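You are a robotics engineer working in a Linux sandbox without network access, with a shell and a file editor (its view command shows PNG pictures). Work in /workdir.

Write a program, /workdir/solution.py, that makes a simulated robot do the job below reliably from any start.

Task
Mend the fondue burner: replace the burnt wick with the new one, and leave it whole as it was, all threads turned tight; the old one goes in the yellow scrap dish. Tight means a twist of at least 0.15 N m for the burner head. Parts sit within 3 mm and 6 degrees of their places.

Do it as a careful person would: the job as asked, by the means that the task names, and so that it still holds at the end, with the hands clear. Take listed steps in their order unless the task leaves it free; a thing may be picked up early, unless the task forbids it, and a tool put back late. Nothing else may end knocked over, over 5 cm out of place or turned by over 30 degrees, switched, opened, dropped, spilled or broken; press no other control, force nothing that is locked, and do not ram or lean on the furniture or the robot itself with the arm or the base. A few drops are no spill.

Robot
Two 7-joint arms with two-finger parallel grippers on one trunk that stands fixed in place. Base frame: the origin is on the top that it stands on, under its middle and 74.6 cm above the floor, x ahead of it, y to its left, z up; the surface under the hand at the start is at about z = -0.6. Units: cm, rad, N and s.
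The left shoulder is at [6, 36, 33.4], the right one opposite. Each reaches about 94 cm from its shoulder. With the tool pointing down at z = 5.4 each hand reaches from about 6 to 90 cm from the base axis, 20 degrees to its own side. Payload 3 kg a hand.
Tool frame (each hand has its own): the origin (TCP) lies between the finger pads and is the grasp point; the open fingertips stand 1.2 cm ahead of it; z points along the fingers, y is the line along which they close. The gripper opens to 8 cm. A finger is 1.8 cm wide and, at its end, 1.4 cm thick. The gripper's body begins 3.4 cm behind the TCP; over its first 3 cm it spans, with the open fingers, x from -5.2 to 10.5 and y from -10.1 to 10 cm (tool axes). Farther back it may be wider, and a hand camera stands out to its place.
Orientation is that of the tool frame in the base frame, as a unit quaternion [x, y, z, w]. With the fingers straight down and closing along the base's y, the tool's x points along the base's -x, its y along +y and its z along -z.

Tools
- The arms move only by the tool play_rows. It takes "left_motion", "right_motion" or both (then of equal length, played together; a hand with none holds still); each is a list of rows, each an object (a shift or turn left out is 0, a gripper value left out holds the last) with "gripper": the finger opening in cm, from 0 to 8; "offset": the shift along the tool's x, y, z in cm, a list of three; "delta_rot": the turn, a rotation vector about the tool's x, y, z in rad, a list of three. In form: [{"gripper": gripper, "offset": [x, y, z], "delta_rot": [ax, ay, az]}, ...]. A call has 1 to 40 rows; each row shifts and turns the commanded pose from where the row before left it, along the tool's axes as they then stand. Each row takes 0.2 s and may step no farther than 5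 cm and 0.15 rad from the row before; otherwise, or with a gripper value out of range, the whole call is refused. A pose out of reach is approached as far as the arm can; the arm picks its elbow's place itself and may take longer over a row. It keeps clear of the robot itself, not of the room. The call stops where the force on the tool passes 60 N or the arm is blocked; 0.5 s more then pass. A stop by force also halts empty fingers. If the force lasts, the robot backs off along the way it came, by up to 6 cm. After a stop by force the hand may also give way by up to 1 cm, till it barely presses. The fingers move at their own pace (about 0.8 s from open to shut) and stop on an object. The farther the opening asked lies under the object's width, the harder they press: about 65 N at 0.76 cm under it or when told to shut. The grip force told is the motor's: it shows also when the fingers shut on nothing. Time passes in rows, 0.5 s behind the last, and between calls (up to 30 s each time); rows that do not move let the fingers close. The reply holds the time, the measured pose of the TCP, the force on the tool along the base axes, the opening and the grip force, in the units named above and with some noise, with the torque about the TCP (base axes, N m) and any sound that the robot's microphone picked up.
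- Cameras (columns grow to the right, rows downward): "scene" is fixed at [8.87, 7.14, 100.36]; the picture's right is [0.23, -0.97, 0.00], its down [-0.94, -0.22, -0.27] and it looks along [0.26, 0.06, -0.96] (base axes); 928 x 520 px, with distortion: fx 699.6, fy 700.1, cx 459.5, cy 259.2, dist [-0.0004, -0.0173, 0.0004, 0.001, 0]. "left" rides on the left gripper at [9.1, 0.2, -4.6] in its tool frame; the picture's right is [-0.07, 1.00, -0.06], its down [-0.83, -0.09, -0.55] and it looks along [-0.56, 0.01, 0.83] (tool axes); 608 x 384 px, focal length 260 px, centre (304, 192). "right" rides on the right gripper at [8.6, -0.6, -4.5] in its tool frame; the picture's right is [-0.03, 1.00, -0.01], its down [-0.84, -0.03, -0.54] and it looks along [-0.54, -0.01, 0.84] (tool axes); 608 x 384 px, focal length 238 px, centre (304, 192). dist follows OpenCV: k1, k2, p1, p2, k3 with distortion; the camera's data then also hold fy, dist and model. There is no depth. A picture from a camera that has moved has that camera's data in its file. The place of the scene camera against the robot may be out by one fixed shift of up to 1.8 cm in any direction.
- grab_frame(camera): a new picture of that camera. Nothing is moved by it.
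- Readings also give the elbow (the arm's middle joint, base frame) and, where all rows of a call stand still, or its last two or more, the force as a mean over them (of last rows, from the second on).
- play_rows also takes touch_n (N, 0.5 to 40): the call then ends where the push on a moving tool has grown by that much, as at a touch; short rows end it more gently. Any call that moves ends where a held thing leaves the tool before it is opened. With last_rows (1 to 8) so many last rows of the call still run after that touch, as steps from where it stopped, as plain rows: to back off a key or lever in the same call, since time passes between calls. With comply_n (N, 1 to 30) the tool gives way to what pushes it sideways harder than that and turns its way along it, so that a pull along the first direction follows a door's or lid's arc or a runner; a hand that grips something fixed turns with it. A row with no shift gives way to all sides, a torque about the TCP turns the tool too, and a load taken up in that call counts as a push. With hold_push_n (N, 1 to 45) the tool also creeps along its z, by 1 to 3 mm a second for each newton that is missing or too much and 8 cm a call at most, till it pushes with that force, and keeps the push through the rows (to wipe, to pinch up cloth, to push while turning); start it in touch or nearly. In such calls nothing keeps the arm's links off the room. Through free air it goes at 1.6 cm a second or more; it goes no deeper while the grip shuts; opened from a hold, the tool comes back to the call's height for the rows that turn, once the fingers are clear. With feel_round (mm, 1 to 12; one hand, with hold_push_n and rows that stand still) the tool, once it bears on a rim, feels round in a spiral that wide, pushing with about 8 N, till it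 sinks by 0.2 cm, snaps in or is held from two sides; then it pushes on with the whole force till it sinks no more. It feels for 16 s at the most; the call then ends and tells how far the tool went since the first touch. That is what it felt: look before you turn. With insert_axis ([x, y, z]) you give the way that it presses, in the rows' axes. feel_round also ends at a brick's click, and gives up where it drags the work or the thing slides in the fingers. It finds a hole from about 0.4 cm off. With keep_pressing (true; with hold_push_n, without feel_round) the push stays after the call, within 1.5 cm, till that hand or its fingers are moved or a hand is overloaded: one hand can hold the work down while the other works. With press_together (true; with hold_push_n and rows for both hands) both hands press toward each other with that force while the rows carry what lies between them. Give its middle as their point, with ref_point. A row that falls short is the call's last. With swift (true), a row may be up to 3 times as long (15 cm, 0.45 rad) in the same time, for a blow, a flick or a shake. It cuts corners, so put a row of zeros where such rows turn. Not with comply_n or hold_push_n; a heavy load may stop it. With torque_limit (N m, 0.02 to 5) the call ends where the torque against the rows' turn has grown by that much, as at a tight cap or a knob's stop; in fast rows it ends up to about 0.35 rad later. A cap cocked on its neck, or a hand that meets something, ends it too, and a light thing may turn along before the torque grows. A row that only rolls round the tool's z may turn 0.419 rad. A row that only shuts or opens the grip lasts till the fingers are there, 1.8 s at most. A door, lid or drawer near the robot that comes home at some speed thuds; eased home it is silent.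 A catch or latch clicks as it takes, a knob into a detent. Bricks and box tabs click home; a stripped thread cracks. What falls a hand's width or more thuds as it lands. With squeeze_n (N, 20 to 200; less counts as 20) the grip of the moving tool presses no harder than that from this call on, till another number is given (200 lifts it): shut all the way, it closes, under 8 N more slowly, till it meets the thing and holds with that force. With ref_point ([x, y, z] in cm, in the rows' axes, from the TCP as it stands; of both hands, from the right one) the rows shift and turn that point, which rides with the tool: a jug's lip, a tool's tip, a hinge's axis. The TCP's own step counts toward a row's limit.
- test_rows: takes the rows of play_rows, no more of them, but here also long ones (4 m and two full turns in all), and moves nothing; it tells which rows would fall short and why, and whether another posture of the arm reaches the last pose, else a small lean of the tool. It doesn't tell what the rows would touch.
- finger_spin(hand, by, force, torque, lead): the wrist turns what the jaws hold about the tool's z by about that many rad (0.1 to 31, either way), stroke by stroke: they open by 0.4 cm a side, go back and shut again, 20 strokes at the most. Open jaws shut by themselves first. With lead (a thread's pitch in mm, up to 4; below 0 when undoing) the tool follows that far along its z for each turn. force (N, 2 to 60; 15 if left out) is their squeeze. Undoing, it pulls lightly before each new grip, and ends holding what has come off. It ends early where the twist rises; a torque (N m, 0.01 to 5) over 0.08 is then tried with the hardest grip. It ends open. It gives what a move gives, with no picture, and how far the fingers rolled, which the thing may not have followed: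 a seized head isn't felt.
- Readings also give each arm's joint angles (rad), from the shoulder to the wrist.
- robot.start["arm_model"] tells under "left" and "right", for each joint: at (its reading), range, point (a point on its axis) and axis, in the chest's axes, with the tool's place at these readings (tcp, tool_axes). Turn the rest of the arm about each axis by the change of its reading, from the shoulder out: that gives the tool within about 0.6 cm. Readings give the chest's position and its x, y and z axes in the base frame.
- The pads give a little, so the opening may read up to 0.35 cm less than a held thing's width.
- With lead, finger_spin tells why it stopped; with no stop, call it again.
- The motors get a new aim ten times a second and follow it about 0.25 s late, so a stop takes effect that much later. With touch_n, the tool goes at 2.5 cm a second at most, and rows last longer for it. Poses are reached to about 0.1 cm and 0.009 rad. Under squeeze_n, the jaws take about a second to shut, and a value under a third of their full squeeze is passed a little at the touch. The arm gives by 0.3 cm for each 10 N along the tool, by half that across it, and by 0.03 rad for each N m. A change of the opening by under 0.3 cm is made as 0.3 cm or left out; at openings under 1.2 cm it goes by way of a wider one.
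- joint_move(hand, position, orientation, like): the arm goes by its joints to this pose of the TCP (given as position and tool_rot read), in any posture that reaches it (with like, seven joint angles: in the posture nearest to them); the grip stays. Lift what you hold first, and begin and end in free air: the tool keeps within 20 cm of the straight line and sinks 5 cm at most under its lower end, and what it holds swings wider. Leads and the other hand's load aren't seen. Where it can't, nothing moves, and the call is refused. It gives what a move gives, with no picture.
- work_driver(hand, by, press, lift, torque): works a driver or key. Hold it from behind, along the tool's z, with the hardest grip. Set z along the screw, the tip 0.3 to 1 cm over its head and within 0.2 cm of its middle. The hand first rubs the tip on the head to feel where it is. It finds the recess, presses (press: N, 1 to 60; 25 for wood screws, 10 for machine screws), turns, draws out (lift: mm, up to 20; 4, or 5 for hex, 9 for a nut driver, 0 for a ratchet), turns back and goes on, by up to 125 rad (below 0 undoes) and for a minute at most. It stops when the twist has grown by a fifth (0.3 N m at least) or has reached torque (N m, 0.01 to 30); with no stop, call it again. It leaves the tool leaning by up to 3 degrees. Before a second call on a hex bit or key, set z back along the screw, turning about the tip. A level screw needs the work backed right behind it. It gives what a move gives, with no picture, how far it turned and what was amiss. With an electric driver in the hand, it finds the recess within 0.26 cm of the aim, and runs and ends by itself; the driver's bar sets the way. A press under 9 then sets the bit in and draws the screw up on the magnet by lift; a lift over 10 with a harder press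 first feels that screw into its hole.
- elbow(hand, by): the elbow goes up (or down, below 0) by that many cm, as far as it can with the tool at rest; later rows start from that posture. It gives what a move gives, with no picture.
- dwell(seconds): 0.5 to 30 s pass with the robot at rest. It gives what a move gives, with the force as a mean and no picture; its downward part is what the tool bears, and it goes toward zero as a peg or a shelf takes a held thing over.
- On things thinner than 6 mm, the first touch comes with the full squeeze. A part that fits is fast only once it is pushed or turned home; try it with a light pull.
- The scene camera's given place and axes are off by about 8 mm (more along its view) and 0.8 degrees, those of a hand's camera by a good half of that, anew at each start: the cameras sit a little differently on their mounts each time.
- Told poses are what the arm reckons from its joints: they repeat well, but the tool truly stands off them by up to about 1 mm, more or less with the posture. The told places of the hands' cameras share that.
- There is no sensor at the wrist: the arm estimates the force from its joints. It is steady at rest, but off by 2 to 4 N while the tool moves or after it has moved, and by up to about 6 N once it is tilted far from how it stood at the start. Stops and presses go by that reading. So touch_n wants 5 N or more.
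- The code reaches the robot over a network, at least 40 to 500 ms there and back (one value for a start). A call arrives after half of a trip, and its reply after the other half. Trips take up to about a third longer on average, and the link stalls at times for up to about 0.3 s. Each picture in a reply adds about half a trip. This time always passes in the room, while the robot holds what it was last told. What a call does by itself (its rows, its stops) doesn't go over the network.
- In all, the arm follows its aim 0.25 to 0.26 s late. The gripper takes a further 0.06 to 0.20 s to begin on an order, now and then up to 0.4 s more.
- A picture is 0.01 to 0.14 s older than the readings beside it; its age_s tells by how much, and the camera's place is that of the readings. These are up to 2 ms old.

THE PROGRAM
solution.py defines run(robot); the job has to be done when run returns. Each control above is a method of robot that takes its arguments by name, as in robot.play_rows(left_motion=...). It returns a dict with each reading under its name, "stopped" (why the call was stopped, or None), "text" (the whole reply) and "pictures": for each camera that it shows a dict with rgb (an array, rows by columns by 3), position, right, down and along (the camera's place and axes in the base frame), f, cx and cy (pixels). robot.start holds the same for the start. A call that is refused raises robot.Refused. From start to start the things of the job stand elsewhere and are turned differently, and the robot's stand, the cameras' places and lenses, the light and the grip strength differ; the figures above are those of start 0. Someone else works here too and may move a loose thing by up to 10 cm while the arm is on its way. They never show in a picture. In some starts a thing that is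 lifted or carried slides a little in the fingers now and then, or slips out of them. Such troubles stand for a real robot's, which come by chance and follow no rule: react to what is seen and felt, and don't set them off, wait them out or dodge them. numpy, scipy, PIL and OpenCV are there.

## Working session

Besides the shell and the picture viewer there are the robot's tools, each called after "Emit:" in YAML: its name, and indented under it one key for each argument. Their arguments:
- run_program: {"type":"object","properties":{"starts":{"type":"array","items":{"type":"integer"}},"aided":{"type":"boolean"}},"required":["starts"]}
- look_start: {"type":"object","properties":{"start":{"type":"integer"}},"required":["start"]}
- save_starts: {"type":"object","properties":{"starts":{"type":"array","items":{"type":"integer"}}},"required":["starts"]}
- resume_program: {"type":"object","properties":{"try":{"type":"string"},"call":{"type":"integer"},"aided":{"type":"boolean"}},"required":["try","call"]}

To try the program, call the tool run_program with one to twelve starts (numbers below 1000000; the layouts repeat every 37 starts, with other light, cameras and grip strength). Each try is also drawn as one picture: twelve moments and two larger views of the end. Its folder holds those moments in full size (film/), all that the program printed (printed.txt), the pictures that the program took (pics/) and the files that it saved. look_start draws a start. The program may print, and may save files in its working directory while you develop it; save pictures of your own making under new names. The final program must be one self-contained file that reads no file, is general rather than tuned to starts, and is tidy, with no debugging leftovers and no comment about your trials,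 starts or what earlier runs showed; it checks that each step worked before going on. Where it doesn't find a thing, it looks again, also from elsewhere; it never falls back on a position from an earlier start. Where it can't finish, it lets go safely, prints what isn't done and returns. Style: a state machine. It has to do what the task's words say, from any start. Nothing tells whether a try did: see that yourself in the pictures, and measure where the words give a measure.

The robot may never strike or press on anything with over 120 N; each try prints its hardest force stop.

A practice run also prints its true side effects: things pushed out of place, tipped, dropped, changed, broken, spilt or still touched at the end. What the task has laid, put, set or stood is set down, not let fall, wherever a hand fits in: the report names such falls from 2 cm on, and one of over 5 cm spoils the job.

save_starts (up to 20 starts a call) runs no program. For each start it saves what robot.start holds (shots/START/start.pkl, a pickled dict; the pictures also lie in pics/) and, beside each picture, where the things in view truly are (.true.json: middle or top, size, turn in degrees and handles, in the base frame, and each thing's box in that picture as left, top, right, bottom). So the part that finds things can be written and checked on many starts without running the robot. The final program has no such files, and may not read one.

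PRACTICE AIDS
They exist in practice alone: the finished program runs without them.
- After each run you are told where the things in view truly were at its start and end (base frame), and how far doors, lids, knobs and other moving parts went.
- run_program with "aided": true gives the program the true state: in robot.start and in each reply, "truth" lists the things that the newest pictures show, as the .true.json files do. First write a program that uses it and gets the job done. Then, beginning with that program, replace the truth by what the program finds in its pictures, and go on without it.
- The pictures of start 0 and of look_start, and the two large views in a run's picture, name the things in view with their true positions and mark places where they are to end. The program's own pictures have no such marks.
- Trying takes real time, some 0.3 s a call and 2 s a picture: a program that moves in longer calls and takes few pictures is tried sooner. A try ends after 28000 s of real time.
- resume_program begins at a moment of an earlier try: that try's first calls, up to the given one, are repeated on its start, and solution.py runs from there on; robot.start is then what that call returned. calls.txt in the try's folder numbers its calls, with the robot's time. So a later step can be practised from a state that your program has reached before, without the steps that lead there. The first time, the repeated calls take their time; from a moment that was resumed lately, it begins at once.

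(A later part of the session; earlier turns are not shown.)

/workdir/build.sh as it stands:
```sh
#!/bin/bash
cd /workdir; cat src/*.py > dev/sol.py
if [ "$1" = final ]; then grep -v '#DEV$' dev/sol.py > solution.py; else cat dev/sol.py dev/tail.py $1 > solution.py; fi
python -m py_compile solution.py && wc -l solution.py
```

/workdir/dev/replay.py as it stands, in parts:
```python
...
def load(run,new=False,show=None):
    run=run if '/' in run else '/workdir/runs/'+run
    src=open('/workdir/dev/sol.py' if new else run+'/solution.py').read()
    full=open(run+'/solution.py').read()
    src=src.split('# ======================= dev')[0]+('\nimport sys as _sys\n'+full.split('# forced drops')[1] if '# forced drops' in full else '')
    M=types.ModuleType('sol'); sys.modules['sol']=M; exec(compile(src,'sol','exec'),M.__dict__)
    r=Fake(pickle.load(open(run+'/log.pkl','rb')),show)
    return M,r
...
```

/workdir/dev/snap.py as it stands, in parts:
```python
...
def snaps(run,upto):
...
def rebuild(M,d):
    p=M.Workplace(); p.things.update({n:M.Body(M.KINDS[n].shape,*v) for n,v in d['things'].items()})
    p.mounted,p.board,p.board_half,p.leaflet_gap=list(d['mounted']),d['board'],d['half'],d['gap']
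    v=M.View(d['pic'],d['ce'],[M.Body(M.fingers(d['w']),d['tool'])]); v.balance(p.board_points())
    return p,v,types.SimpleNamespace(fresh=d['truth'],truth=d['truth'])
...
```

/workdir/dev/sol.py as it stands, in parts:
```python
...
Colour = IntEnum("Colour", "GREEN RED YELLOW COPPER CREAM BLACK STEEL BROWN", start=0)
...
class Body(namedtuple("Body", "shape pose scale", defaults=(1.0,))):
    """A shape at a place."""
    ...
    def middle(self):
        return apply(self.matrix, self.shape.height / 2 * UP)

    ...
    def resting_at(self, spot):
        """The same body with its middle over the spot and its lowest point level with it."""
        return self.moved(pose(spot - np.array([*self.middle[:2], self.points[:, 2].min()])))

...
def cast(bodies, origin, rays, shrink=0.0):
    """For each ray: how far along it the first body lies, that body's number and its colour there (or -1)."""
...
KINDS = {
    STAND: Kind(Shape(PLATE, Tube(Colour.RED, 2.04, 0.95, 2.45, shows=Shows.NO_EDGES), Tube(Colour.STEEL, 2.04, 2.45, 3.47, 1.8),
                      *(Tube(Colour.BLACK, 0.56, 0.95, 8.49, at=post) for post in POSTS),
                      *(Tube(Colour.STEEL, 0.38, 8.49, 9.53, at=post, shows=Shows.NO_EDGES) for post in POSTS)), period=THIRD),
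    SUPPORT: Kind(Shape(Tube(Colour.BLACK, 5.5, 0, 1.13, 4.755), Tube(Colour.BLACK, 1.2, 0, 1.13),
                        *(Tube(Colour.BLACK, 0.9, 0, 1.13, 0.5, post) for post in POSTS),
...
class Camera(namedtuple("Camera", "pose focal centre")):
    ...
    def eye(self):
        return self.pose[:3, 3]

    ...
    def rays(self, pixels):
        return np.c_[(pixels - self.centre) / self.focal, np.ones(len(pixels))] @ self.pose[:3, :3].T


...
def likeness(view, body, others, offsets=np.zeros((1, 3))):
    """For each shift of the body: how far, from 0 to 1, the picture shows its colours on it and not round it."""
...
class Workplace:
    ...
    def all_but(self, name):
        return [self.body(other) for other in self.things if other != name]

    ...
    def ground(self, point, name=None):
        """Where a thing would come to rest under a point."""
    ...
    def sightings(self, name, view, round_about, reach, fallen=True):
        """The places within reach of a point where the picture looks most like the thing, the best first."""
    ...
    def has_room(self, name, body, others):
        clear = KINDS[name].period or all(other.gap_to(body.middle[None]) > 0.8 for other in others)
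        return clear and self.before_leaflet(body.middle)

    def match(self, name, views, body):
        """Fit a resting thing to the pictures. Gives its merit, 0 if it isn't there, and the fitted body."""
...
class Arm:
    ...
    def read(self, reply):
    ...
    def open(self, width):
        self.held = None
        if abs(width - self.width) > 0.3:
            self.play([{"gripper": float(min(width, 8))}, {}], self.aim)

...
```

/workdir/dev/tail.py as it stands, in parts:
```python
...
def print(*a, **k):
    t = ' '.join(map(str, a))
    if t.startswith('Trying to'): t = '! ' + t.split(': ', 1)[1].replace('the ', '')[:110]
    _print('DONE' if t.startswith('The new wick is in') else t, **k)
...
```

```bash
cd /workdir && sed -n 290,545p src/f_handling.py; cat dev/ed.py dev/snap.py dev/tail.py dev/drop.py
```

```text
        for view in self.wide_views():
            count = len(tried)
            for body in place.sightings(name, view, place.board[:3, 3], 45, fallen=False):
                new = all(flat_distance(body.position, point) > 6 for point in tried)
                if new and len(tried) < count + 2:
                    tried.append(body.position)
                    yield body

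    def look_for(self, name, guess, goal):
        """Look at a place, and move over what shows there. Gives the merit of the match, and the picture."""
        place = self.place
        place.things[name] = guess
        with suppress(NoRoom):
            for _ in range(3):
                top = place.ground(place.things[name].middle, name) + KINDS[name].shape.height * UP
                self.use_arm_for(top, goal)
                view = self.look_at(top, 10 if name == STAND else LOOK_FROM)
                merit = place.spot(name, view)
                if not merit or flat_distance(place.things[name].middle, top) < 4:
                    return merit, view
        return 0, None

    def find(self, name):
        """Bring a hand over a thing, or over the burner that it is part of, and see how it lies. Gives the picture."""
        place, goal = self.place, self.place.goal(name)
        name, doubtful = place.whole_of(name), []
        for guess in self.places_to_try(name):
            merit, view = self.look_for(name, guess, goal)
            if merit > PLAUSIBLE:
                return view
            doubtful.append((merit, place.things[name]))
        if place.accept(name, doubtful):
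            merit, view = self.look_for(name, place.things[name], goal)
            if merit:
                return view
        raise Mishap(f"the {name} is nowhere to be seen")

    def check_hold(self, view):
        """See how the held thing sits in the fingers now."""
        arm = self.arm
        body, others = self.place.things[arm.held], self.place.all_but(arm.held)
        roll = 0.02 if KINDS[arm.held].period else 0
        best = fit([view], body, others, spreads((0.03, 0.03, 0.03), (0.005, 0.005, roll)), FROM_NEAR, arm.pose)
        for slid_by in (0, 1.2):
            slid = fit([view], body.moved(pose(slid_by * arm.pose[:3, 2])), others,
                       spreads((0.4, 0.05, 0.4), (0.02, 0.2, roll)), FROM_AFAR, arm.pose)
            if slid.score > best.score + 0.05 + 0.1 * slid_by:
                best = slid
        arm.hold(arm.held, inverse(arm.pose) @ best.body.pose)

    # ---- picking up and putting down

    def hover_over(self, name):
        tool = self.plan_grasp(name)
        self.arm.open(self.opening_for(name, tool))
        self.travel(backed_off(tool, HOVER))
        return tool

    def grasp(self, name):
        """Shut the fingers on a thing, after a look from above and one from close by."""
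        place, whole = self.place, self.place.whole_of(name)
        from_above = self.find(name)
        if whole != STAND and flat_distance(place.things[name].position, place.things[STAND].position) < PLATE.radius:
            place.spot(STAND, from_above)
        self.hover_over(name)
        if not place.confirm(whole, [from_above, self.look()]):
            place.mirages.append((whole, place.things[whole].middle))
            raise Mishap(f"the {name} is no longer where it was")
        self.close_on(name, self.hover_over(name))

    def close_on(self, name, tool):
        """Go down round a thing and shut. On the head, the fingertips first feel for the shoulder under its collar."""
        arm, kind, body = self.arm, KINDS[name], self.place.body(name)
        tumbled = self.place.has_tumbled(name)
        by_collar = name == HEAD and not tumbled
        touched = arm.feel_to(backed_off(tool, -0.5 * by_collar))
        if apart(arm.pose, tool)[0] > 0.45 + LONGEST_THREAD * by_collar:
            raise Mishap(f"the fingers met something before they were round the {name}")
        if touched:
            arm.move(backed_off(arm.aim, 0.08))
        arm.shut(kind.squeeze)
        if abs(arm.width - (np.ptp(self.as_held(name).points[:, 1]) if tumbled else kind.width * body.scale)) > 0.35:
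            raise Mishap(f"the fingers did not get hold of the {name}")

    def head_rise(self):
        """How far above its seat the head is, with the fingers shut on its collar."""
        return self.arm.pose[2, 3] - apply(self.place.seated(HEAD).matrix, KINDS[HEAD].grip)[2]

    def shift_grip(self, tool):
        arm = self.arm
        arm.open(KINDS[HEAD].opening)
        arm.move(backed_off(arm.aim, 0.3), backed_off(tool, 0.3))
        self.close_on(HEAD, tool)

    def unscrew(self):
        """Turn the grasped head back, stroke by stroke, till it has come up its thread and rises no more."""
        arm, risen = self.arm, -np.inf
        stroke_start = pose(arm.aim[:3, 3], pointing_down(arm.easy_yaw(arm.aim[:3, 3]) - STROKE / 2))
        for _ in range(8):
            self.shift_grip(at_height(stroke_start, arm.pose[2, 3]))
            before, risen = risen, self.head_rise()
            at_the_top = SHORTEST_THREAD < risen < before + 0.55 * THREAD_PITCH * STROKE / (2 * np.pi)
            arm.bear(HOLD_LIGHTLY if risen > SHORTEST_THREAD / 2 else HOLD_DOWN)
            arm.roll(-STROKE / (3 if at_the_top else 1), THREAD_PITCH)
            arm.bear(0)
            if at_the_top:
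                return
        raise Mishap("the burner head has not come up its thread")

    def run_down(self):
        """Spin the head, which stands on its thread, down till it begins to bind. The hand has to be on its axis."""
        arm, head = self.arm, self.place.things[HEAD]
        tool = pose(apply(head.matrix, KINDS[HEAD].grip), pointing_down(bearing(-arm.pose[:3, 0])))
        off_by, leaning = apart(tool, arm.pose)
        arm.held = None
        if off_by > 0.15 or leaning > 0.04:
            self.shift_grip(tool)
        for _ in range(3):
            arm.spin(by=16, force=40, lead=10 * THREAD_PITCH, torque=0.08)
            if arm.stopped:
                break

    def as_held(self, name):
        """A grasped thing in the tool frame. The flat pads have centred it and squared it up."""
        body = self.place.body(name).moved(inverse(self.arm.pose))
        axis = body.pose[:3, 2]
        square = axis * ((0, 1, 0) if abs(axis[1]) > 0.7 else (1, 0, 1))
        turned = turn(swing(axis, square / np.linalg.norm(square)))
        if KINDS[name].two_way and square @ HANDIEST_AXIS < 0:
            turned = turn([0, np.pi, 0]) @ turned
        return body.moved(pose(body.middle * (1, 0, 1), turned) @ pose(-body.middle))

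    def take(self, name):
        """Note that the grasped thing now goes with the hand. The head's depth in it has been felt."""
        self.place.unmount(name)
        body = self.as_held(name)
        felt = apply(body.matrix, KINDS[name].grip)[2] * (name == HEAD and tilt_of(-body.pose) < 0.1)
        self.arm.hold(name, shifted(body.pose, -felt * UP))

    def lift(self):
        """Lift the held thing. If that takes force, or the burner comes along, set it back."""
        arm, place = self.arm, self.place
        low = arm.aim
        arm.follow(arm.way([self.way_up()], GENTLE))
        stuck = arm.stopped or arm.push < -10
        if arm.held == HEAD and place.on_burner(HEAD):
            stuck = stuck or not place.confirm(STAND, [self.look()])
        if stuck:
            arm.feel_to(low)
            name, arm.held = arm.held, None
            raise Mishap(f"the {name} does not come free")

    def pick_up(self, name):
        if self.held != name:
            self.grasp(name)
            if name == HEAD and self.place.on_burner(HEAD) and tilt_of(self.place.body(HEAD).pose) < 0.08:
                self.unscrew()
            self.take(name)
            self.lift()

    def pick_up_upright(self, name):
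        """A thing that can only be taken aslant is first stood in the open and taken anew."""
        for _ in range(4):
            self.pick_up(name)
            if tilt_of(-self.arm.held_pose) < 0.1:
                return
            self.put_aside()
        raise Mishap(f"the {name} can't be taken upright")

    def let_go(self):
        arm = self.arm
        arm.open(arm.width + 1.0)
        arm.move(backed_off(arm.aim, HOVER), step=2 * GENTLE)

    def set_down(self, spots):
        arm = self.arm
        self.travel(shifted(self.plan_set_down(spots), ABOVE_SEAT * UP))
        self.check_hold(self.look())
        tool = self.plan_set_down(spots)
        self.travel(shifted(tool, ABOVE_SEAT * UP))
        touched = arm.feel_to(shifted(tool, -1.5 * UP), slow_for=2.3)
        if not touched or arm.pose[2, 3] > tool[2, 3] + 1.0:
            raise Mishap(f"the {arm.held} did not come down on the spot")
        self.let_go()

    def can_take_again(self, name, spot):
        kind, obstacles = KINDS[name], self.place.obstacles(name)
        jaws = fingers(kind.opening)
        return any(min(self.gaps(pose(spot + kind.grip[2] * UP, pointing_down(yaw)), jaws, obstacles)) > 0.3
                   for yaw in YAWS[::2])

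    def put_aside(self):
        name = self.arm.held
        spots, cost = self.place.free_spots(name)
        cost += 5 * np.maximum(2 - self.ease(self.arm, spots), 0)
        cost += 2 * np.maximum(28 - flat_distance(spots, self.other_shoulder(self.arm)), 0)
        cost += sum(10 * (flat_distance(spots, failed[:3, 3]) < 5) for _, failed in self.shunned)
        best = []
        for spot in spots[cost.argsort()]:
            if len(best) < 3 and all(flat_distance(spot, other) > 2.5 for other in best):
                if KINDS[name].period or self.can_take_again(name, spot):
                    best.append(spot)
        self.set_down(best)

    def put_straight_down(self):
        self.arm.feel_to(at_height(self.arm.aim, self.place.board[2, 3] - BOARD_THICKNESS))
        self.let_go()

    def put_in_dish(self):
        place = self.place
        for _ in range(3):
            floor = place.things[DISH].position + DISH_FLOOR * UP
            self.travel(shifted(self.plan_set_down([floor]), 8 * UP))
            if place.spot(DISH, self.look()) and flat_distance(floor, place.things[DISH].position) < 4:
                return self.set_down([place.things[DISH].position + DISH_FLOOR * UP])
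        raise Mishap("the dish is no longer where it was")

    def lower_onto_seat(self, short_by=0.0):
        """Bring the held part over the burner, line it up by sight, and lower it till it bears."""
        arm, place, name = self.arm, self.place, self.arm.held
        over_pins = max(KINDS[STAND].shape.height + 2 - KINDS[name].seat, ABOVE_SEAT)
        self.travel(shifted(self.plan_seating(), over_pins * UP))
        for height, then in ((over_pins, ABOVE_SEAT), (ABOVE_SEAT, ABOVE_SEAT - 0.4)):
            view = self.look()
            self.check_hold(view)
            if not place.spot(STAND, view):
                raise Mishap("the burner is no longer where it was")
            tool = self.plan_seating()
            arm.move(shifted(tool, height * UP), shifted(tool, then * UP))

        def too_high():
            return place.things[name].position[2] > place.seated(name).position[2] + short_by + 0.25

        arm.feel_to(shifted(tool, -0.5 * UP), slow_for=2.4)
        if too_high():
            arm.feel_round()
        if too_high():
            raise Mishap(f"the {name} does not go down onto its seat")

    def is_seated(self, name):
        """Look at a part from close by and from higher up, and tell whether it sits where it belongs."""
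        arm, place = self.arm, self.place
        views = [self.look()]
        arm.move(backed_off(arm.aim, 7))
        views.append(self.look())
        place.things[name] = place.seated(name)
        if not (place.confirm(STAND, views) and place.confirm(name, views)):
            return False
        body = place.things[name]
        return np.linalg.norm(body.middle - place.seated(name).middle) < 0.28 and tilt_of(body.pose) < 0.09


def sub(f,a,b):
    import glob
    f=glob.glob('/workdir/src/'+f+'*')[0] if len(f)==1 else f
    s=open(f).read(); assert s.count(a)==1,(f,a,s.count(a)); open(f,'w').write(s.replace(a,b))
def between(f,a,b,new):
    import glob
    f=glob.glob('/workdir/src/'+f+'*')[0]; s=open(f).read(); assert s.count(a)==1,(f,a); i=s.index(a); j=s.index(b,i) if b else len(s)
    open(f,'w').write(s[:i]+new+s[j:])
"""state of the workplace and the views at given calls of a try, for the newest code"""
import sys; sys.path.insert(0,'/workdir/dev')
from replay import *
def snaps(run,upto):
    f='/tmp/snap_%s_%d.pkl'%(run,upto)
    if os.path.exists(f): return pickle.load(open(f,'rb'))
    M,r=load(run); M.print=lambda *x:0; out={}; ol=M.Handler.look
    def look(s):
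        v=ol(s); p=s.place
        out[r.i]=dict(things={n:(b.pose,b.scale) for n,b in p.things.items()},mounted=list(p.mounted),board=p.board,half=p.board_half,gap=p.leaflet_gap,
            pic=r.log[r.i][2]['pictures'][s.arm.side],ce=s.arm.camera_error,w=s.arm.width,tool=s.arm.pose,truth=dict(r.truth))
        if r.i>=upto: raise End()
        return v
    M.Handler.look=look
    try: M.run(r)
    except End: pass
    pickle.dump(out,open(f,'wb')); return out
def rebuild(M,d):
    p=M.Workplace(); p.things.update({n:M.Body(M.KINDS[n].shape,*v) for n,v in d['things'].items()})
    p.mounted,p.board,p.board_half,p.leaflet_gap=list(d['mounted']),d['board'],d['half'],d['gap']
    v=M.View(d['pic'],d['ce'],[M.Body(M.fingers(d['w']),d['tool'])]); v.balance(p.board_points())
    return p,v,types.SimpleNamespace(fresh=d['truth'],truth=d['truth'])
if __name__=='__main__':
    import time,importlib.util
    S=[(a.split(':')[2],snaps(a.split(':')[0],int(a.split(':')[1]))[int(a.split(':')[1])]) for a in sys.argv[1:]]
    M=types.ModuleType('sol'); exec(open('/workdir/dev/sol.py').read(),M.__dict__); ims=[]
    for name,d in S:
        p,v,r=rebuild(M,d); t=time.process_time(); m=p.spot(name,v)
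        print(name,'merit %.2f'%m,err(M,r,name,p.things[name]),'cpu %.0f'%(time.process_time()-t))
        ims.append(overlay(M,v,p.things[name],p.all_but(name),1))
    while len(ims)%2: ims.append(ims[0]*0)
    cv2.imwrite('/workdir/pics/m.png',np.vstack([np.hstack(ims[i:i+2]) for i in range(0,len(ims),2)]))


# ======================= development wrapper (never part of the final file)
import pickle as _pk, time as _tm, traceback as _tb, sys as _sys
_real_run = run
_print = print
def print(*a, **k):
    t = ' '.join(map(str, a))
    if t.startswith('Trying to'): t = '! ' + t.split(': ', 1)[1].replace('the ', '')[:110]
    _print('DONE' if t.startswith('The new wick is in') else t, **k)
class _Log:
    def __init__(s, robot):
        s._r = robot; s.start = robot.start; s.Refused = robot.Refused; s.log = [('start', {}, robot.start)]
    def __getattr__(s, name):
        def call(**k):
            try: rep = getattr(s._r, name)(**k)
            except s._r.Refused as e:
                s.log.append((name, k, str(e))); raise
            s.log.append((name, k, rep)); return rep
        return call
def run(robot):
    r = _Log(robot); t0 = _tm.process_time()
    try: _real_run(r)
    except Exception: print(_tb.format_exc()[-900:])
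    finally:
        print('calls', len(r.log), 'cpu', round(_tm.process_time() - t0))
        _pk.dump(r.log, open('log.pkl', 'wb'))

# forced drops
_follow = Arm.follow
_state = {}
def _dropping_follow(self, poses, **options):
    if 'rng' not in _state:
        rng = _state['rng'] = np.random.default_rng(int(np.asarray(self.robot.start['pictures']['scene']['rgb'], np.int64).sum()) + SEED)
        _state['left'] = Counter({n: 1 for n in DROP})
    rng = _state['rng']
    caller = _sys._getframe(2).f_code.co_name
    far = self.held and caller == 'travel' and poses and apart(self.aim, poses[-1])[0] > 6
    if far and _state['left'][self.held] > 0 and rng.random() < (0.5 if self.held in (HEAD, SNUFFER, SUPPORT) and not _state.get(self.held) else 1):
        _state['left'][self.held] -= 1
        _follow(self, poses[:rng.integers(1, len(poses))], **options)
        name = self.held; print('DROP', name, np.round(self.pose[:3, 3]))
        rep = dict(self.robot.play_rows(**{self.side + '_motion': [{'gripper': min(self.width + 1.2, 8)}, {}, {}]}))
        rep['stopped'] = 'the held thing left the tool'
        return self.read(rep)
    if far: _state[self.held] = 1
    _follow(self, poses, **options)
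Arm.follow = _dropping_follow
DROP = (SUPPORT, SNUFFER, HEAD, OLD_WICK, NEW_WICK); SEED = 0
```

```bash
cd /workdir && ./build.sh && cat dev/replay.py dev/best.awk dev/pic.py && ls | head -50 && ls tries 2>/dev/null | tail -20
```

```text
1758 solution.py
"""replay.py RUN [-c] [-new] [-m] : replays a try's log through its own program (or the new one)"""
import sys,pickle,types,inspect,numpy as np,cv2,copy,os
np.set_printoptions(suppress=True,precision=2,linewidth=200)
NAMES={'snuffer':'snuffer'}
class End(BaseException): pass
class Fake:
    class Refused(Exception): pass
    def __init__(s,log,show):
        s.log=log; s.i=0; s.upto=9999; s.start=log[0][2]; s.truth={}; s.fresh={}; s.show=show; s.note(s.start)
    def note(s,rep):
        if rep.get('truth') is not None and rep.get('pictures'):
            s.fresh={t['name']:t for t in rep['truth']}; s.truth.update(s.fresh)
    def __getattr__(s,name):
        def call(**k):
            s.i+=1
            if s.i>=len(s.log) or s.i>s.upto: raise End('log ends')
            n,kk,rep=s.log[s.i]
            if n!=name: raise End(f'diverged at {s.i}: {name} for {n}')
            if isinstance(rep,str): print(s.i,name,'REFUSED',rep[:150]); raise s.Refused(rep)
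            s.note(rep)
            if s.show and s.show[0]<=s.i<=s.show[1]:
                who='<'.join(f.function for f in inspect.stack(0)[1:7] if f.function not in('_dropping_follow','play','follow','run','<module>','main'))
                h=kk.get('hand') or ('left' if 'left_motion' in kk else 'right')
                if name=='grab_frame': print(s.i,'grab',kk['camera'],who)
                elif name=='test_rows':
                    if 'short' in rep['text']: print(s.i,'test',h,rep['text'][:170].replace('\n',' '))
                else:
                    extra=[l for l in rep['text'].split('\n') if not l.startswith(('left_','right_','chest','t:','stopped','left joints allow','right joints allow','stops so far'))]
                    print(s.i,'t%.0f'%rep['t'],h[0],who[:38],rep[h+'_position'],'F',rep[h+'_ft_force'],'Tz',rep[h+'_wrist_torque'][2],'w',rep[h+'_width'],'j3,7',rep[h+'_joint angles'][2],rep[h+'_joint angles'][6],(rep['stopped'] or '').replace('stopped in ','').replace('the force on the tool changed by as much as was asked; the commanded pose now lies on the row','TOUCH#').split('#')[0][:150],str(extra)[:200] if extra else '')
            return rep
        return call
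def true_middle(M,th):
    c=np.array(th['centre'],float)
    if th['name']=='pot support' and th['tilt']<10: c-=1.1*M.heading(np.radians(th['yaw']+90))
    return c
def err(M,r,name,body):
    th=r.fresh.get(name) or r.truth.get(name) or (r.truth.get('burner head') if name=='burner stand' else None)
    if not th: return '?'
    s='err %s tilt %.0f/%.0f'%(body.middle-true_middle(M,th),np.degrees(M.tilt_of(body.pose)),th['tilt'])
    p=M.KINDS[name].period
    if p: s+=' yaw %.1f'%np.degrees(M.wrap(M.bearing(body.pose[:3,0])-np.radians(th['yaw']+90),p))
    return s+('' if name in r.fresh else ' (old)')
def overlay(M,view,body,others,z=2):
    im=cv2.resize((view.rgb[...,::-1]*255).astype(np.uint8),None,fx=z,fy=z,interpolation=cv2.INTER_CUBIC)
    P,u,n,c=M.outline(view,view.camera,body,others)[:4]
    if len(u):
        o,s=M.edges_across(view,u,n,c,4); ok=(s*np.exp(-0.5*(o/0.8)**2)).sum(1)>0.2
        for a,k in zip(u,ok): cv2.circle(im,(int(round((a[0]+.5)*z-.5)),int(round((a[1]+.5)*z-.5))),1,(255,255,0) if k else (255,0,255),-1)
    return im
def load(run,new=False,show=None):
    run=run if '/' in run else '/workdir/runs/'+run
    src=open('/workdir/dev/sol.py' if new else run+'/solution.py').read()
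    full=open(run+'/solution.py').read()
    src=src.split('# ======================= dev')[0]+('\nimport sys as _sys\n'+full.split('# forced drops')[1] if '# forced drops' in full else '')
    M=types.ModuleType('sol'); sys.modules['sol']=M; exec(compile(src,'sol','exec'),M.__dict__)
    r=Fake(pickle.load(open(run+'/log.pkl','rb')),show)
    return M,r
def main():
    a=sys.argv[2:]
    opt=lambda k,d=None:[int(x) for x in a[a.index(k)+1].split(',')] if k in a else d
    M,r=load(sys.argv[1],'-new' in a,opt('-c')); rng=opt('-m',[0,-1]); pics=opt('-p',[]); ims=[]
    on=lambda:rng[0]<=r.i<=rng[1]
    if '-c' in a or '-m' in a: r.upto=max(rng[1],opt('-c',[0,0])[1])
    M.print=lambda *x:print('   >>>',r.i,*x)
    om=M.Workplace.match
    def match(s,name,views,body,*x,**k):
        merit,b=om(s,name,views,body,*x,**k)
        if on():
            sc=M.fit(views,b,s.all_but(name),M.spreads((1e-3,)*3,(0,0,0)),M.FROM_AFAR[-1:]).score
            print('  ',r.i,'match',name,len(views),'merit %.2f edge %.2f like'%(merit,sc),np.array([M.likeness(v,b,s.all_but(name))[0] for v in views]),err(M,r,name,b))
        if r.i in pics: ims.append(overlay(M,views[-1],b,s.all_but(name)))
        return merit,b
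    M.Workplace.match=match
    oh=M.Handler.check_hold
    def hold(s,view,*x,**k):
        n=s.arm.held; before=s.place.things[n]; out=oh(s,view,*x,**k); b=s.place.things[n]
        if on(): print('  ',r.i,'hold',n,'edge %.2f'%M.fit([view],b,s.place.all_but(n),M.spreads((1e-3,)*3,(0,0,0)),M.FROM_AFAR[-1:]).score,'was',err(M,r,n,before),'now',err(M,r,n,b))
        if r.i in pics: ims.append(overlay(M,view,b,s.place.all_but(n)))
        return out
    M.Handler.check_hold=hold
    oc=M.Handler.calibrate
    def cal(s):
        oc(s)
        if on(): print('  ',r.i,'calib',s.arm.side,s.arm.camera_error*[1,1,1,100,100,100,100],'scale %.3f'%s.place.things[M.STAND].scale,err(M,r,M.STAND,s.place.things[M.STAND]),'z %.2f'%s.place.board[2,3],'half',s.place.board_half)
    M.Handler.calibrate=cal
    try: M.run(r)
    except End as e: print(e)
    if ims:
        ims=ims[:6]
        while len(ims)%2 and len(ims)>1: ims.append(ims[0]*0)
        cv2.imwrite('/workdir/pics/m.png',np.vstack([np.hstack(ims[i:i+2]) for i in range(0,len(ims),2)]))
if __name__=='__main__': main()
/match/{m=$0; sub(/.*merit /,"",m); m+=0; k=$1 $3 $4; if(k!=c){if(b)print b; c=k; bm=-1}; if(m>bm){bm=m;b=$0}; next} {if(b)print b; b=""; print} END{if(b)print b}
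import sys,pickle,cv2,numpy as np
L=pickle.load(open('/workdir/runs/%s/log.pkl'%sys.argv[1],'rb'))
ims=[cv2.resize(np.asarray(list(L[int(i)][2]['pictures'].values())[0]['rgb'])[...,::-1],(608,384)) for i in sys.argv[2].split(',')]
while len(ims)%2: ims.append(ims[0]*0)
cv2.imwrite('/workdir/pics/m.png',np.vstack([np.hstack(ims[i:i+2]) for i in range(0,len(ims),2)]))
__pycache__
build.sh
dev
pics
runs
shots
show_true.py
solution.py
src
start0
```

```bash
cd /workdir && (time python dev/replay.py 036_start101 -m 225,262 | awk -f dev/best.awk | tail -25) 2>&1 | cut -c1-200
```

```text
   >>> 62 DROP pot support [ 30. -21.  11.]
   >>> 63 Trying to lift off the pot support: the pot support slipped out of the fingers.
   >>> 225 DROP burner head [ 35. -15.  12.]
   >>> 226 Trying to unscrew the burner head: the burner head slipped out of the fingers.
   230 match burner head 1 merit 1.54 edge 0.96 like [0.86] err [ 0.01 -0.07 -0.33] tilt 0/0
   233 match burner head 2 merit 0.00 edge 0.00 like [0.8 0. ] err [-1.53  5.41 -1.02] tilt 0/0
   >>> 233 Trying to unscrew the burner head: the burner head is no longer where it was.
   237 match burner head 1 merit 0.00 edge 0.31 like [0.1] err [-0.74  3.74 -0.39] tilt 20/0
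   245 match burner head 1 merit 1.14 edge 0.50 like [1.] err [ 7.24 39.19  0.45] tilt 107/0
   248 match burner head 1 merit 1.13 edge 0.59 like [0.93] err [ 4.03 42.33 -0.14] tilt 56/0
   251 match burner head 1 merit 0.00 edge 0.48 like [0.58] err [ 3.97 43.05  0.06] tilt 56/0
   254 match burner head 1 merit 1.16 edge 0.64 like [1.] err [ 4.   42.11  0.19] tilt 53/0
   258 match burner head 2 merit 0.00 edge 0.26 like [0.81 0.87] err [ 3.82 42.19 -0.03] tilt 53/0
   >>> 258 Trying to unscrew the burner head: the burner head is no longer where it was.
   262 match burner head 1 merit 0.00 edge 0.50 like [0.74] err [ 3.95 42.61  0.26] tilt 53/0
log ends

real	1m24.354s
user	1m24.248s
sys	0m0.284s
```

```bash
cd /workdir && python dev/pic.py 036_start101 230,233,237,240,245,683 2>&1 | tail -3; python - <<'E'
import pickle
L=pickle.load(open('/workdir/runs/036_start101/log.pkl','rb'))
print([(i,l[1].get('camera')) for i,l in enumerate(L) if l[0]=='grab_frame' and (225<i<280 or i>675)])
E
```

```text
[(230, 'left'), (233, 'left'), (237, 'left'), (240, 'scene'), (245, 'right'), (248, 'right'), (251, 'right'), (254, 'right'), (258, 'right'), (262, 'right'), (265, 'scene'), (270, 'right'), (273, 'right'), (276, 'right'), (279, 'right'), (683, 'left'), (686, 'left'), (689, 'left'), (692, 'scene'), (697, 'right'), (700, 'right'), (703, 'right'), (711, 'left'), (715, 'left'), (719, 'left'), (723, 'left'), (726, 'left'), (729, 'left'), (738, 'left'), (742, 'left'), (746, 'left'), (750, 'left'), (759, 'right'), (762, 'right'), (765, 'right'), (769, 'right'), (772, 'right'), (776, 'right'), (784, 'left'), (787, 'left'), (791, 'left'), (795, 'left'), (798, 'left'), (801, 'scene'), (806, 'left'), (809, 'left'), (813, 'left'), (817, 'left'), (821, 'left'), (824, 'left'), (827, 'left'),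 (831, 'left'), (840, 'left'), (849, 'right'), (852, 'right'), (855, 'right'), (859, 'right'), (867, 'left'), (870, 'left'), (873, 'left'), (876, 'scene'), (881, 'left'), (884, 'left'), (887, 'left'), (891, 'left'), (895, 'left'), (899, 'left'), (911, 'left'), (915, 'left'), (918, 'left'), (922, 'left'), (931, 'right'), (934, 'right'), (941, 'left'), (944, 'left'), (947, 'left'), (951, 'left'), (955, 'left'), (1009, 'left'), (1012, 'left'), (1016, 'left'), (1019, 'left'), (1022, 'scene'), (1027, 'left'), (1030, 'left'), (1033, 'left'), (1036, 'left'), (1039, 'left'), (1042, 'left'), (1050, 'left'), (1054, 'left'), (1058, 'left'), (1062, 'left'), (1065, 'left'), (1068, 'left'), (1075, 'right'), (1078, 'right'), (1086, 'left'), (1089, 'left'), (1092, 'left'), (1096, 'left'), (1100, 'left'), (1104, 'left'), (1108, 'left'), (1111, 'left')]
```

View /workdir/pics/m.png

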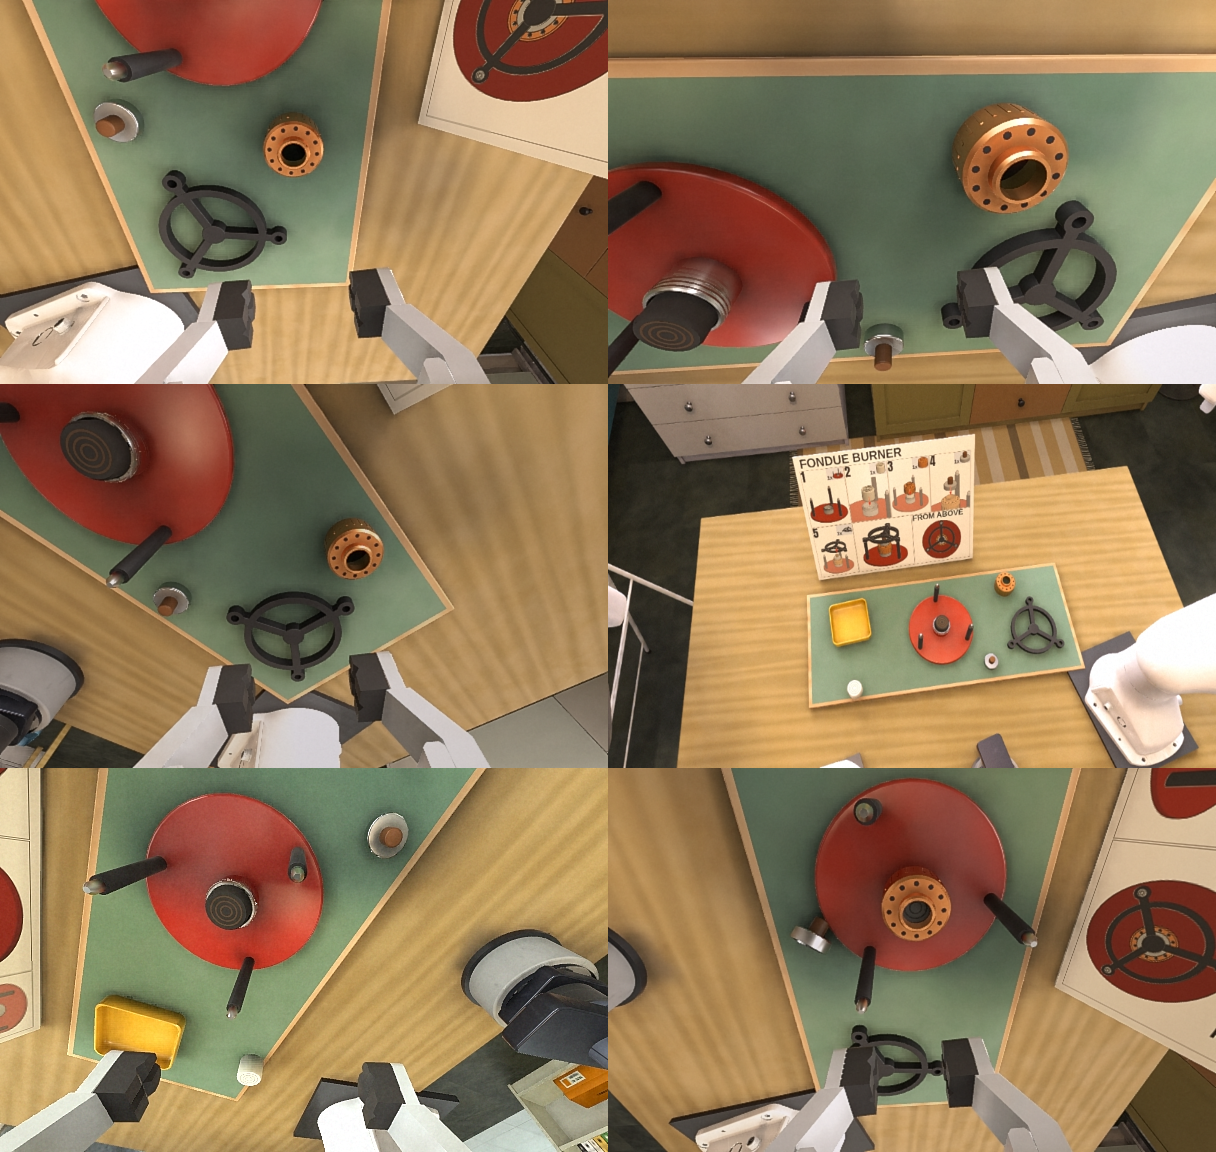

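```bash
cd /workdir && cat > /tmp/t1.py <<'E'
import sys; sys.path.insert(0,'/workdir/dev')
from snap import *
S=snaps('036_start101',237)
M=types.ModuleType('sol'); exec(open('/workdir/dev/sol.py').read(),M.__dict__)
p,v,r=rebuild(M,S[237])
th=r.truth['burner head']; print(th['centre'], p.things['burner head'].middle, p.board, p.board_half, p.leaflet_gap)
b=M.Body(M.KINDS[M.HEAD].shape,np.eye(4),p.things[M.STAND].scale).resting_at(p.ground(np.array(th['centre'],float)))
print('like',M.likeness(v,b,p.all_but(M.HEAD)), p.has_room(M.HEAD,b,p.all_but(M.HEAD)), p.match(M.HEAD,[v],b)[0])
g=p.sightings(M.HEAD,v,p.things[M.HEAD].middle,25)
print(len(g),[x.middle.round(1) for x in g[:10]])
cv2.imwrite('/workdir/pics/m.png',np.hstack([(v.rgb[...,::-1]*255).astype(np.uint8),np.repeat(v.masks[M.Colour.COPPER][...,None],3,2).astype(np.uint8)*255]))
E
time python /tmp/t1.py
```

```text
[36.6, -20.7, 2.3] [ 35.11 -14.97   1.97] [[ 0.97  0.24  0.   32.85]
 [-0.24  0.97  0.   -0.95]
 [ 0.    0.    1.    0.42]
 [ 0.    0.    0.    1.  ]] [13.35 33.75] 3.5
like [0.87] True 1.5224065596617382
269 [array([36.1, -5.5,  3.9]), array([36.6, -6. ,  3.8]), array([36.6, -5.5,  3.8]), array([37.6, -5.5,  3.8]), array([37.1, -5.5,  3.8]), array([37.1, -6. ,  3.9]), array([37.1, -5. ,  3.2]), array([36.1, -5.5,  3.8]), array([37.6, -4.5,  3.8]), array([37.1, -5.5,  3.2])]
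real	0m45.125s
user	0m45.152s
sys	0m0.212s
```

View /workdir/pics/m.png

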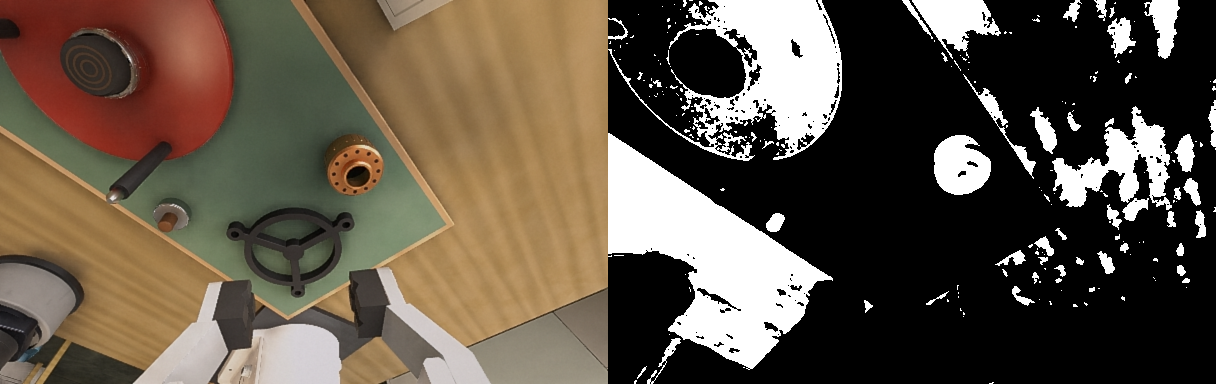

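```bash
cd /workdir && ls -la /tmp/snap_* | awk '{print $5,$9}'; ls runs | tail -40 | tr '\n' ' '; cat > /tmp/t2.py <<'E'
import sys,glob; sys.path.insert(0,'/workdir/dev')
from snap import *
M=types.ModuleType('sol'); exec(open('/workdir/dev/sol.py').read(),M.__dict__)
keep={}
oc=M.colour_masks
def cm(rgb): keep['rgb']=rgb; return oc(rgb)
M.colour_masks=cm
seen=set()
for f in sorted(glob.glob('/tmp/snap_*'),key=os.path.getsize,reverse=True):
    run=f.split('snap_')[1].rsplit('_',1)[0]
    if run in seen: continue
    seen.add(run)
    S=pickle.load(open(f,'rb')); ks=[k for k in S if np.any(S[k]['ce']) and 'burner head' in S[k]['mounted'] and 'scrap dish' in S[k]['things']]
    for k in ks[1::max(1,len(ks)//3)][:3]:
        p,v,r=rebuild(M,S[k]); hsv=cv2.cvtColor(cv2.GaussianBlur(keep['rgb'],(0,0),0.8),cv2.COLOR_RGB2HSV); hsv[...,0]=(hsv[...,0]+60)%360-60
        g=np.stack(np.meshgrid(np.arange(0,608,3),np.arange(0,384,3)),-1)
        _,o,c=M.cast([*p.all_but(None),*v.hand],v.camera.eye,v.camera.rays(g.reshape(-1,2))); c=c.reshape(g.shape[:2])
        out=run+' %3d'%k
        for col in (M.Colour.COPPER,M.Colour.RED,M.Colour.YELLOW):
            m=M.ndimage.binary_erosion(c==col); x=hsv[g[m][:,1],g[m][:,0]]
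            out+=' |%s '%col.name[0]+(' h%2.0f %2.0f %2.0f s%.2f %.2f v%.2f %.2f'%(*np.percentile(x[:,0],[10,50,90]),*np.percentile(x[:,1],[10,90]),*np.percentile(x[:,2],[10,90])) if len(x)>20 else ' '*32)
        print(out)
E
python /tmp/t2.py
```

```text
11240281 /tmp/snap_031_start11_66.pkl
28807867 /tmp/snap_031_start57_278.pkl
26699048 /tmp/snap_031_start7_263.pkl
20374568 /tmp/snap_036_start101_237.pkl
024_start19 024_start33 024_start4 025_start17 026_start0 027_start0 028_start19 029_start16 029_start17 029_start2 029_start22 029_start26 029_start29 029_start3 029_start41 030_start12 030_start21 030_start30 030_start32 030_start41 030_start54 030_start63 030_start8 031_start1 031_start11 031_start5 031_start57 031_start6 031_start7 032_start100 032_start101 033_start101 034_start101 035_start101 036_start1 036_start101 036_start11 036_start33 036_start57 036_start7 031_start57  39 |C  h17 20 26 s0.70 0.96 v0.31 0.38 |R  h-1  2  6 s0.53 0.69 v0.22 0.48 |Y  h44 47 49 s0.68 0.88 v0.50 0.81
031_start57  64 |C  h12 26 28 s0.57 0.98 v0.44 0.78 |R  h-5  1 10 s0.37 0.56 v0.40 0.77 |Y  h44 47 49 s0.73 0.92 v0.46 0.86
031_start57  90 |C  h13 23 26 s0.62 0.99 v0.12 0.63 |R  h 1  4  6 s0.44 0.67 v0.44 0.76 |Y  h48 58 90 s0.25 0.81 v0.22 0.57
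031_start7  25 |C  h11 23 25 s0.64 0.85 v0.32 0.67 |R  h 4  6  7 s0.54 0.73 v0.35 0.55 |Y  h40 43 44 s0.73 0.84 v0.58 0.88
031_start7  62 |C                                  |R                                  |Y                                 
031_start7  98 |C  h10 23 25 s0.54 0.85 v0.08 0.66 |R  h 5  7  8 s0.47 0.68 v0.31 0.45 |Y                                 
036_start101  40 |C                                  |R                                  |Y  h35 37 38 s0.54 0.89 v0.63 0.94
036_start101  81 |C                                  |R                                  |Y                                 
036_start101 118 |C  h15 25 29 s0.53 0.89 v0.13 0.61 |R  h 6  7  9 s0.51 0.74 v0.35 0.47 |Y                                 
031_start11  25 |C                                  |R                                  |Y  h39 40 41 s0.72 0.85 v0.50 0.78
031_start11  49 |C  h 5 16 19 s0.57 0.75 v0.29 0.58 |R  h 1  2  3 s0.56 0.65 v0.28 0.46 |Y  h40 42 61 s0.35 0.73 v0.25 0.61
031_start11  66 |C  h 3 17 19 s0.59 0.76 v0.28 0.47 |R  h 1  2 26 s0.09 0.64 v0.18 0.40 |Y                                 
```

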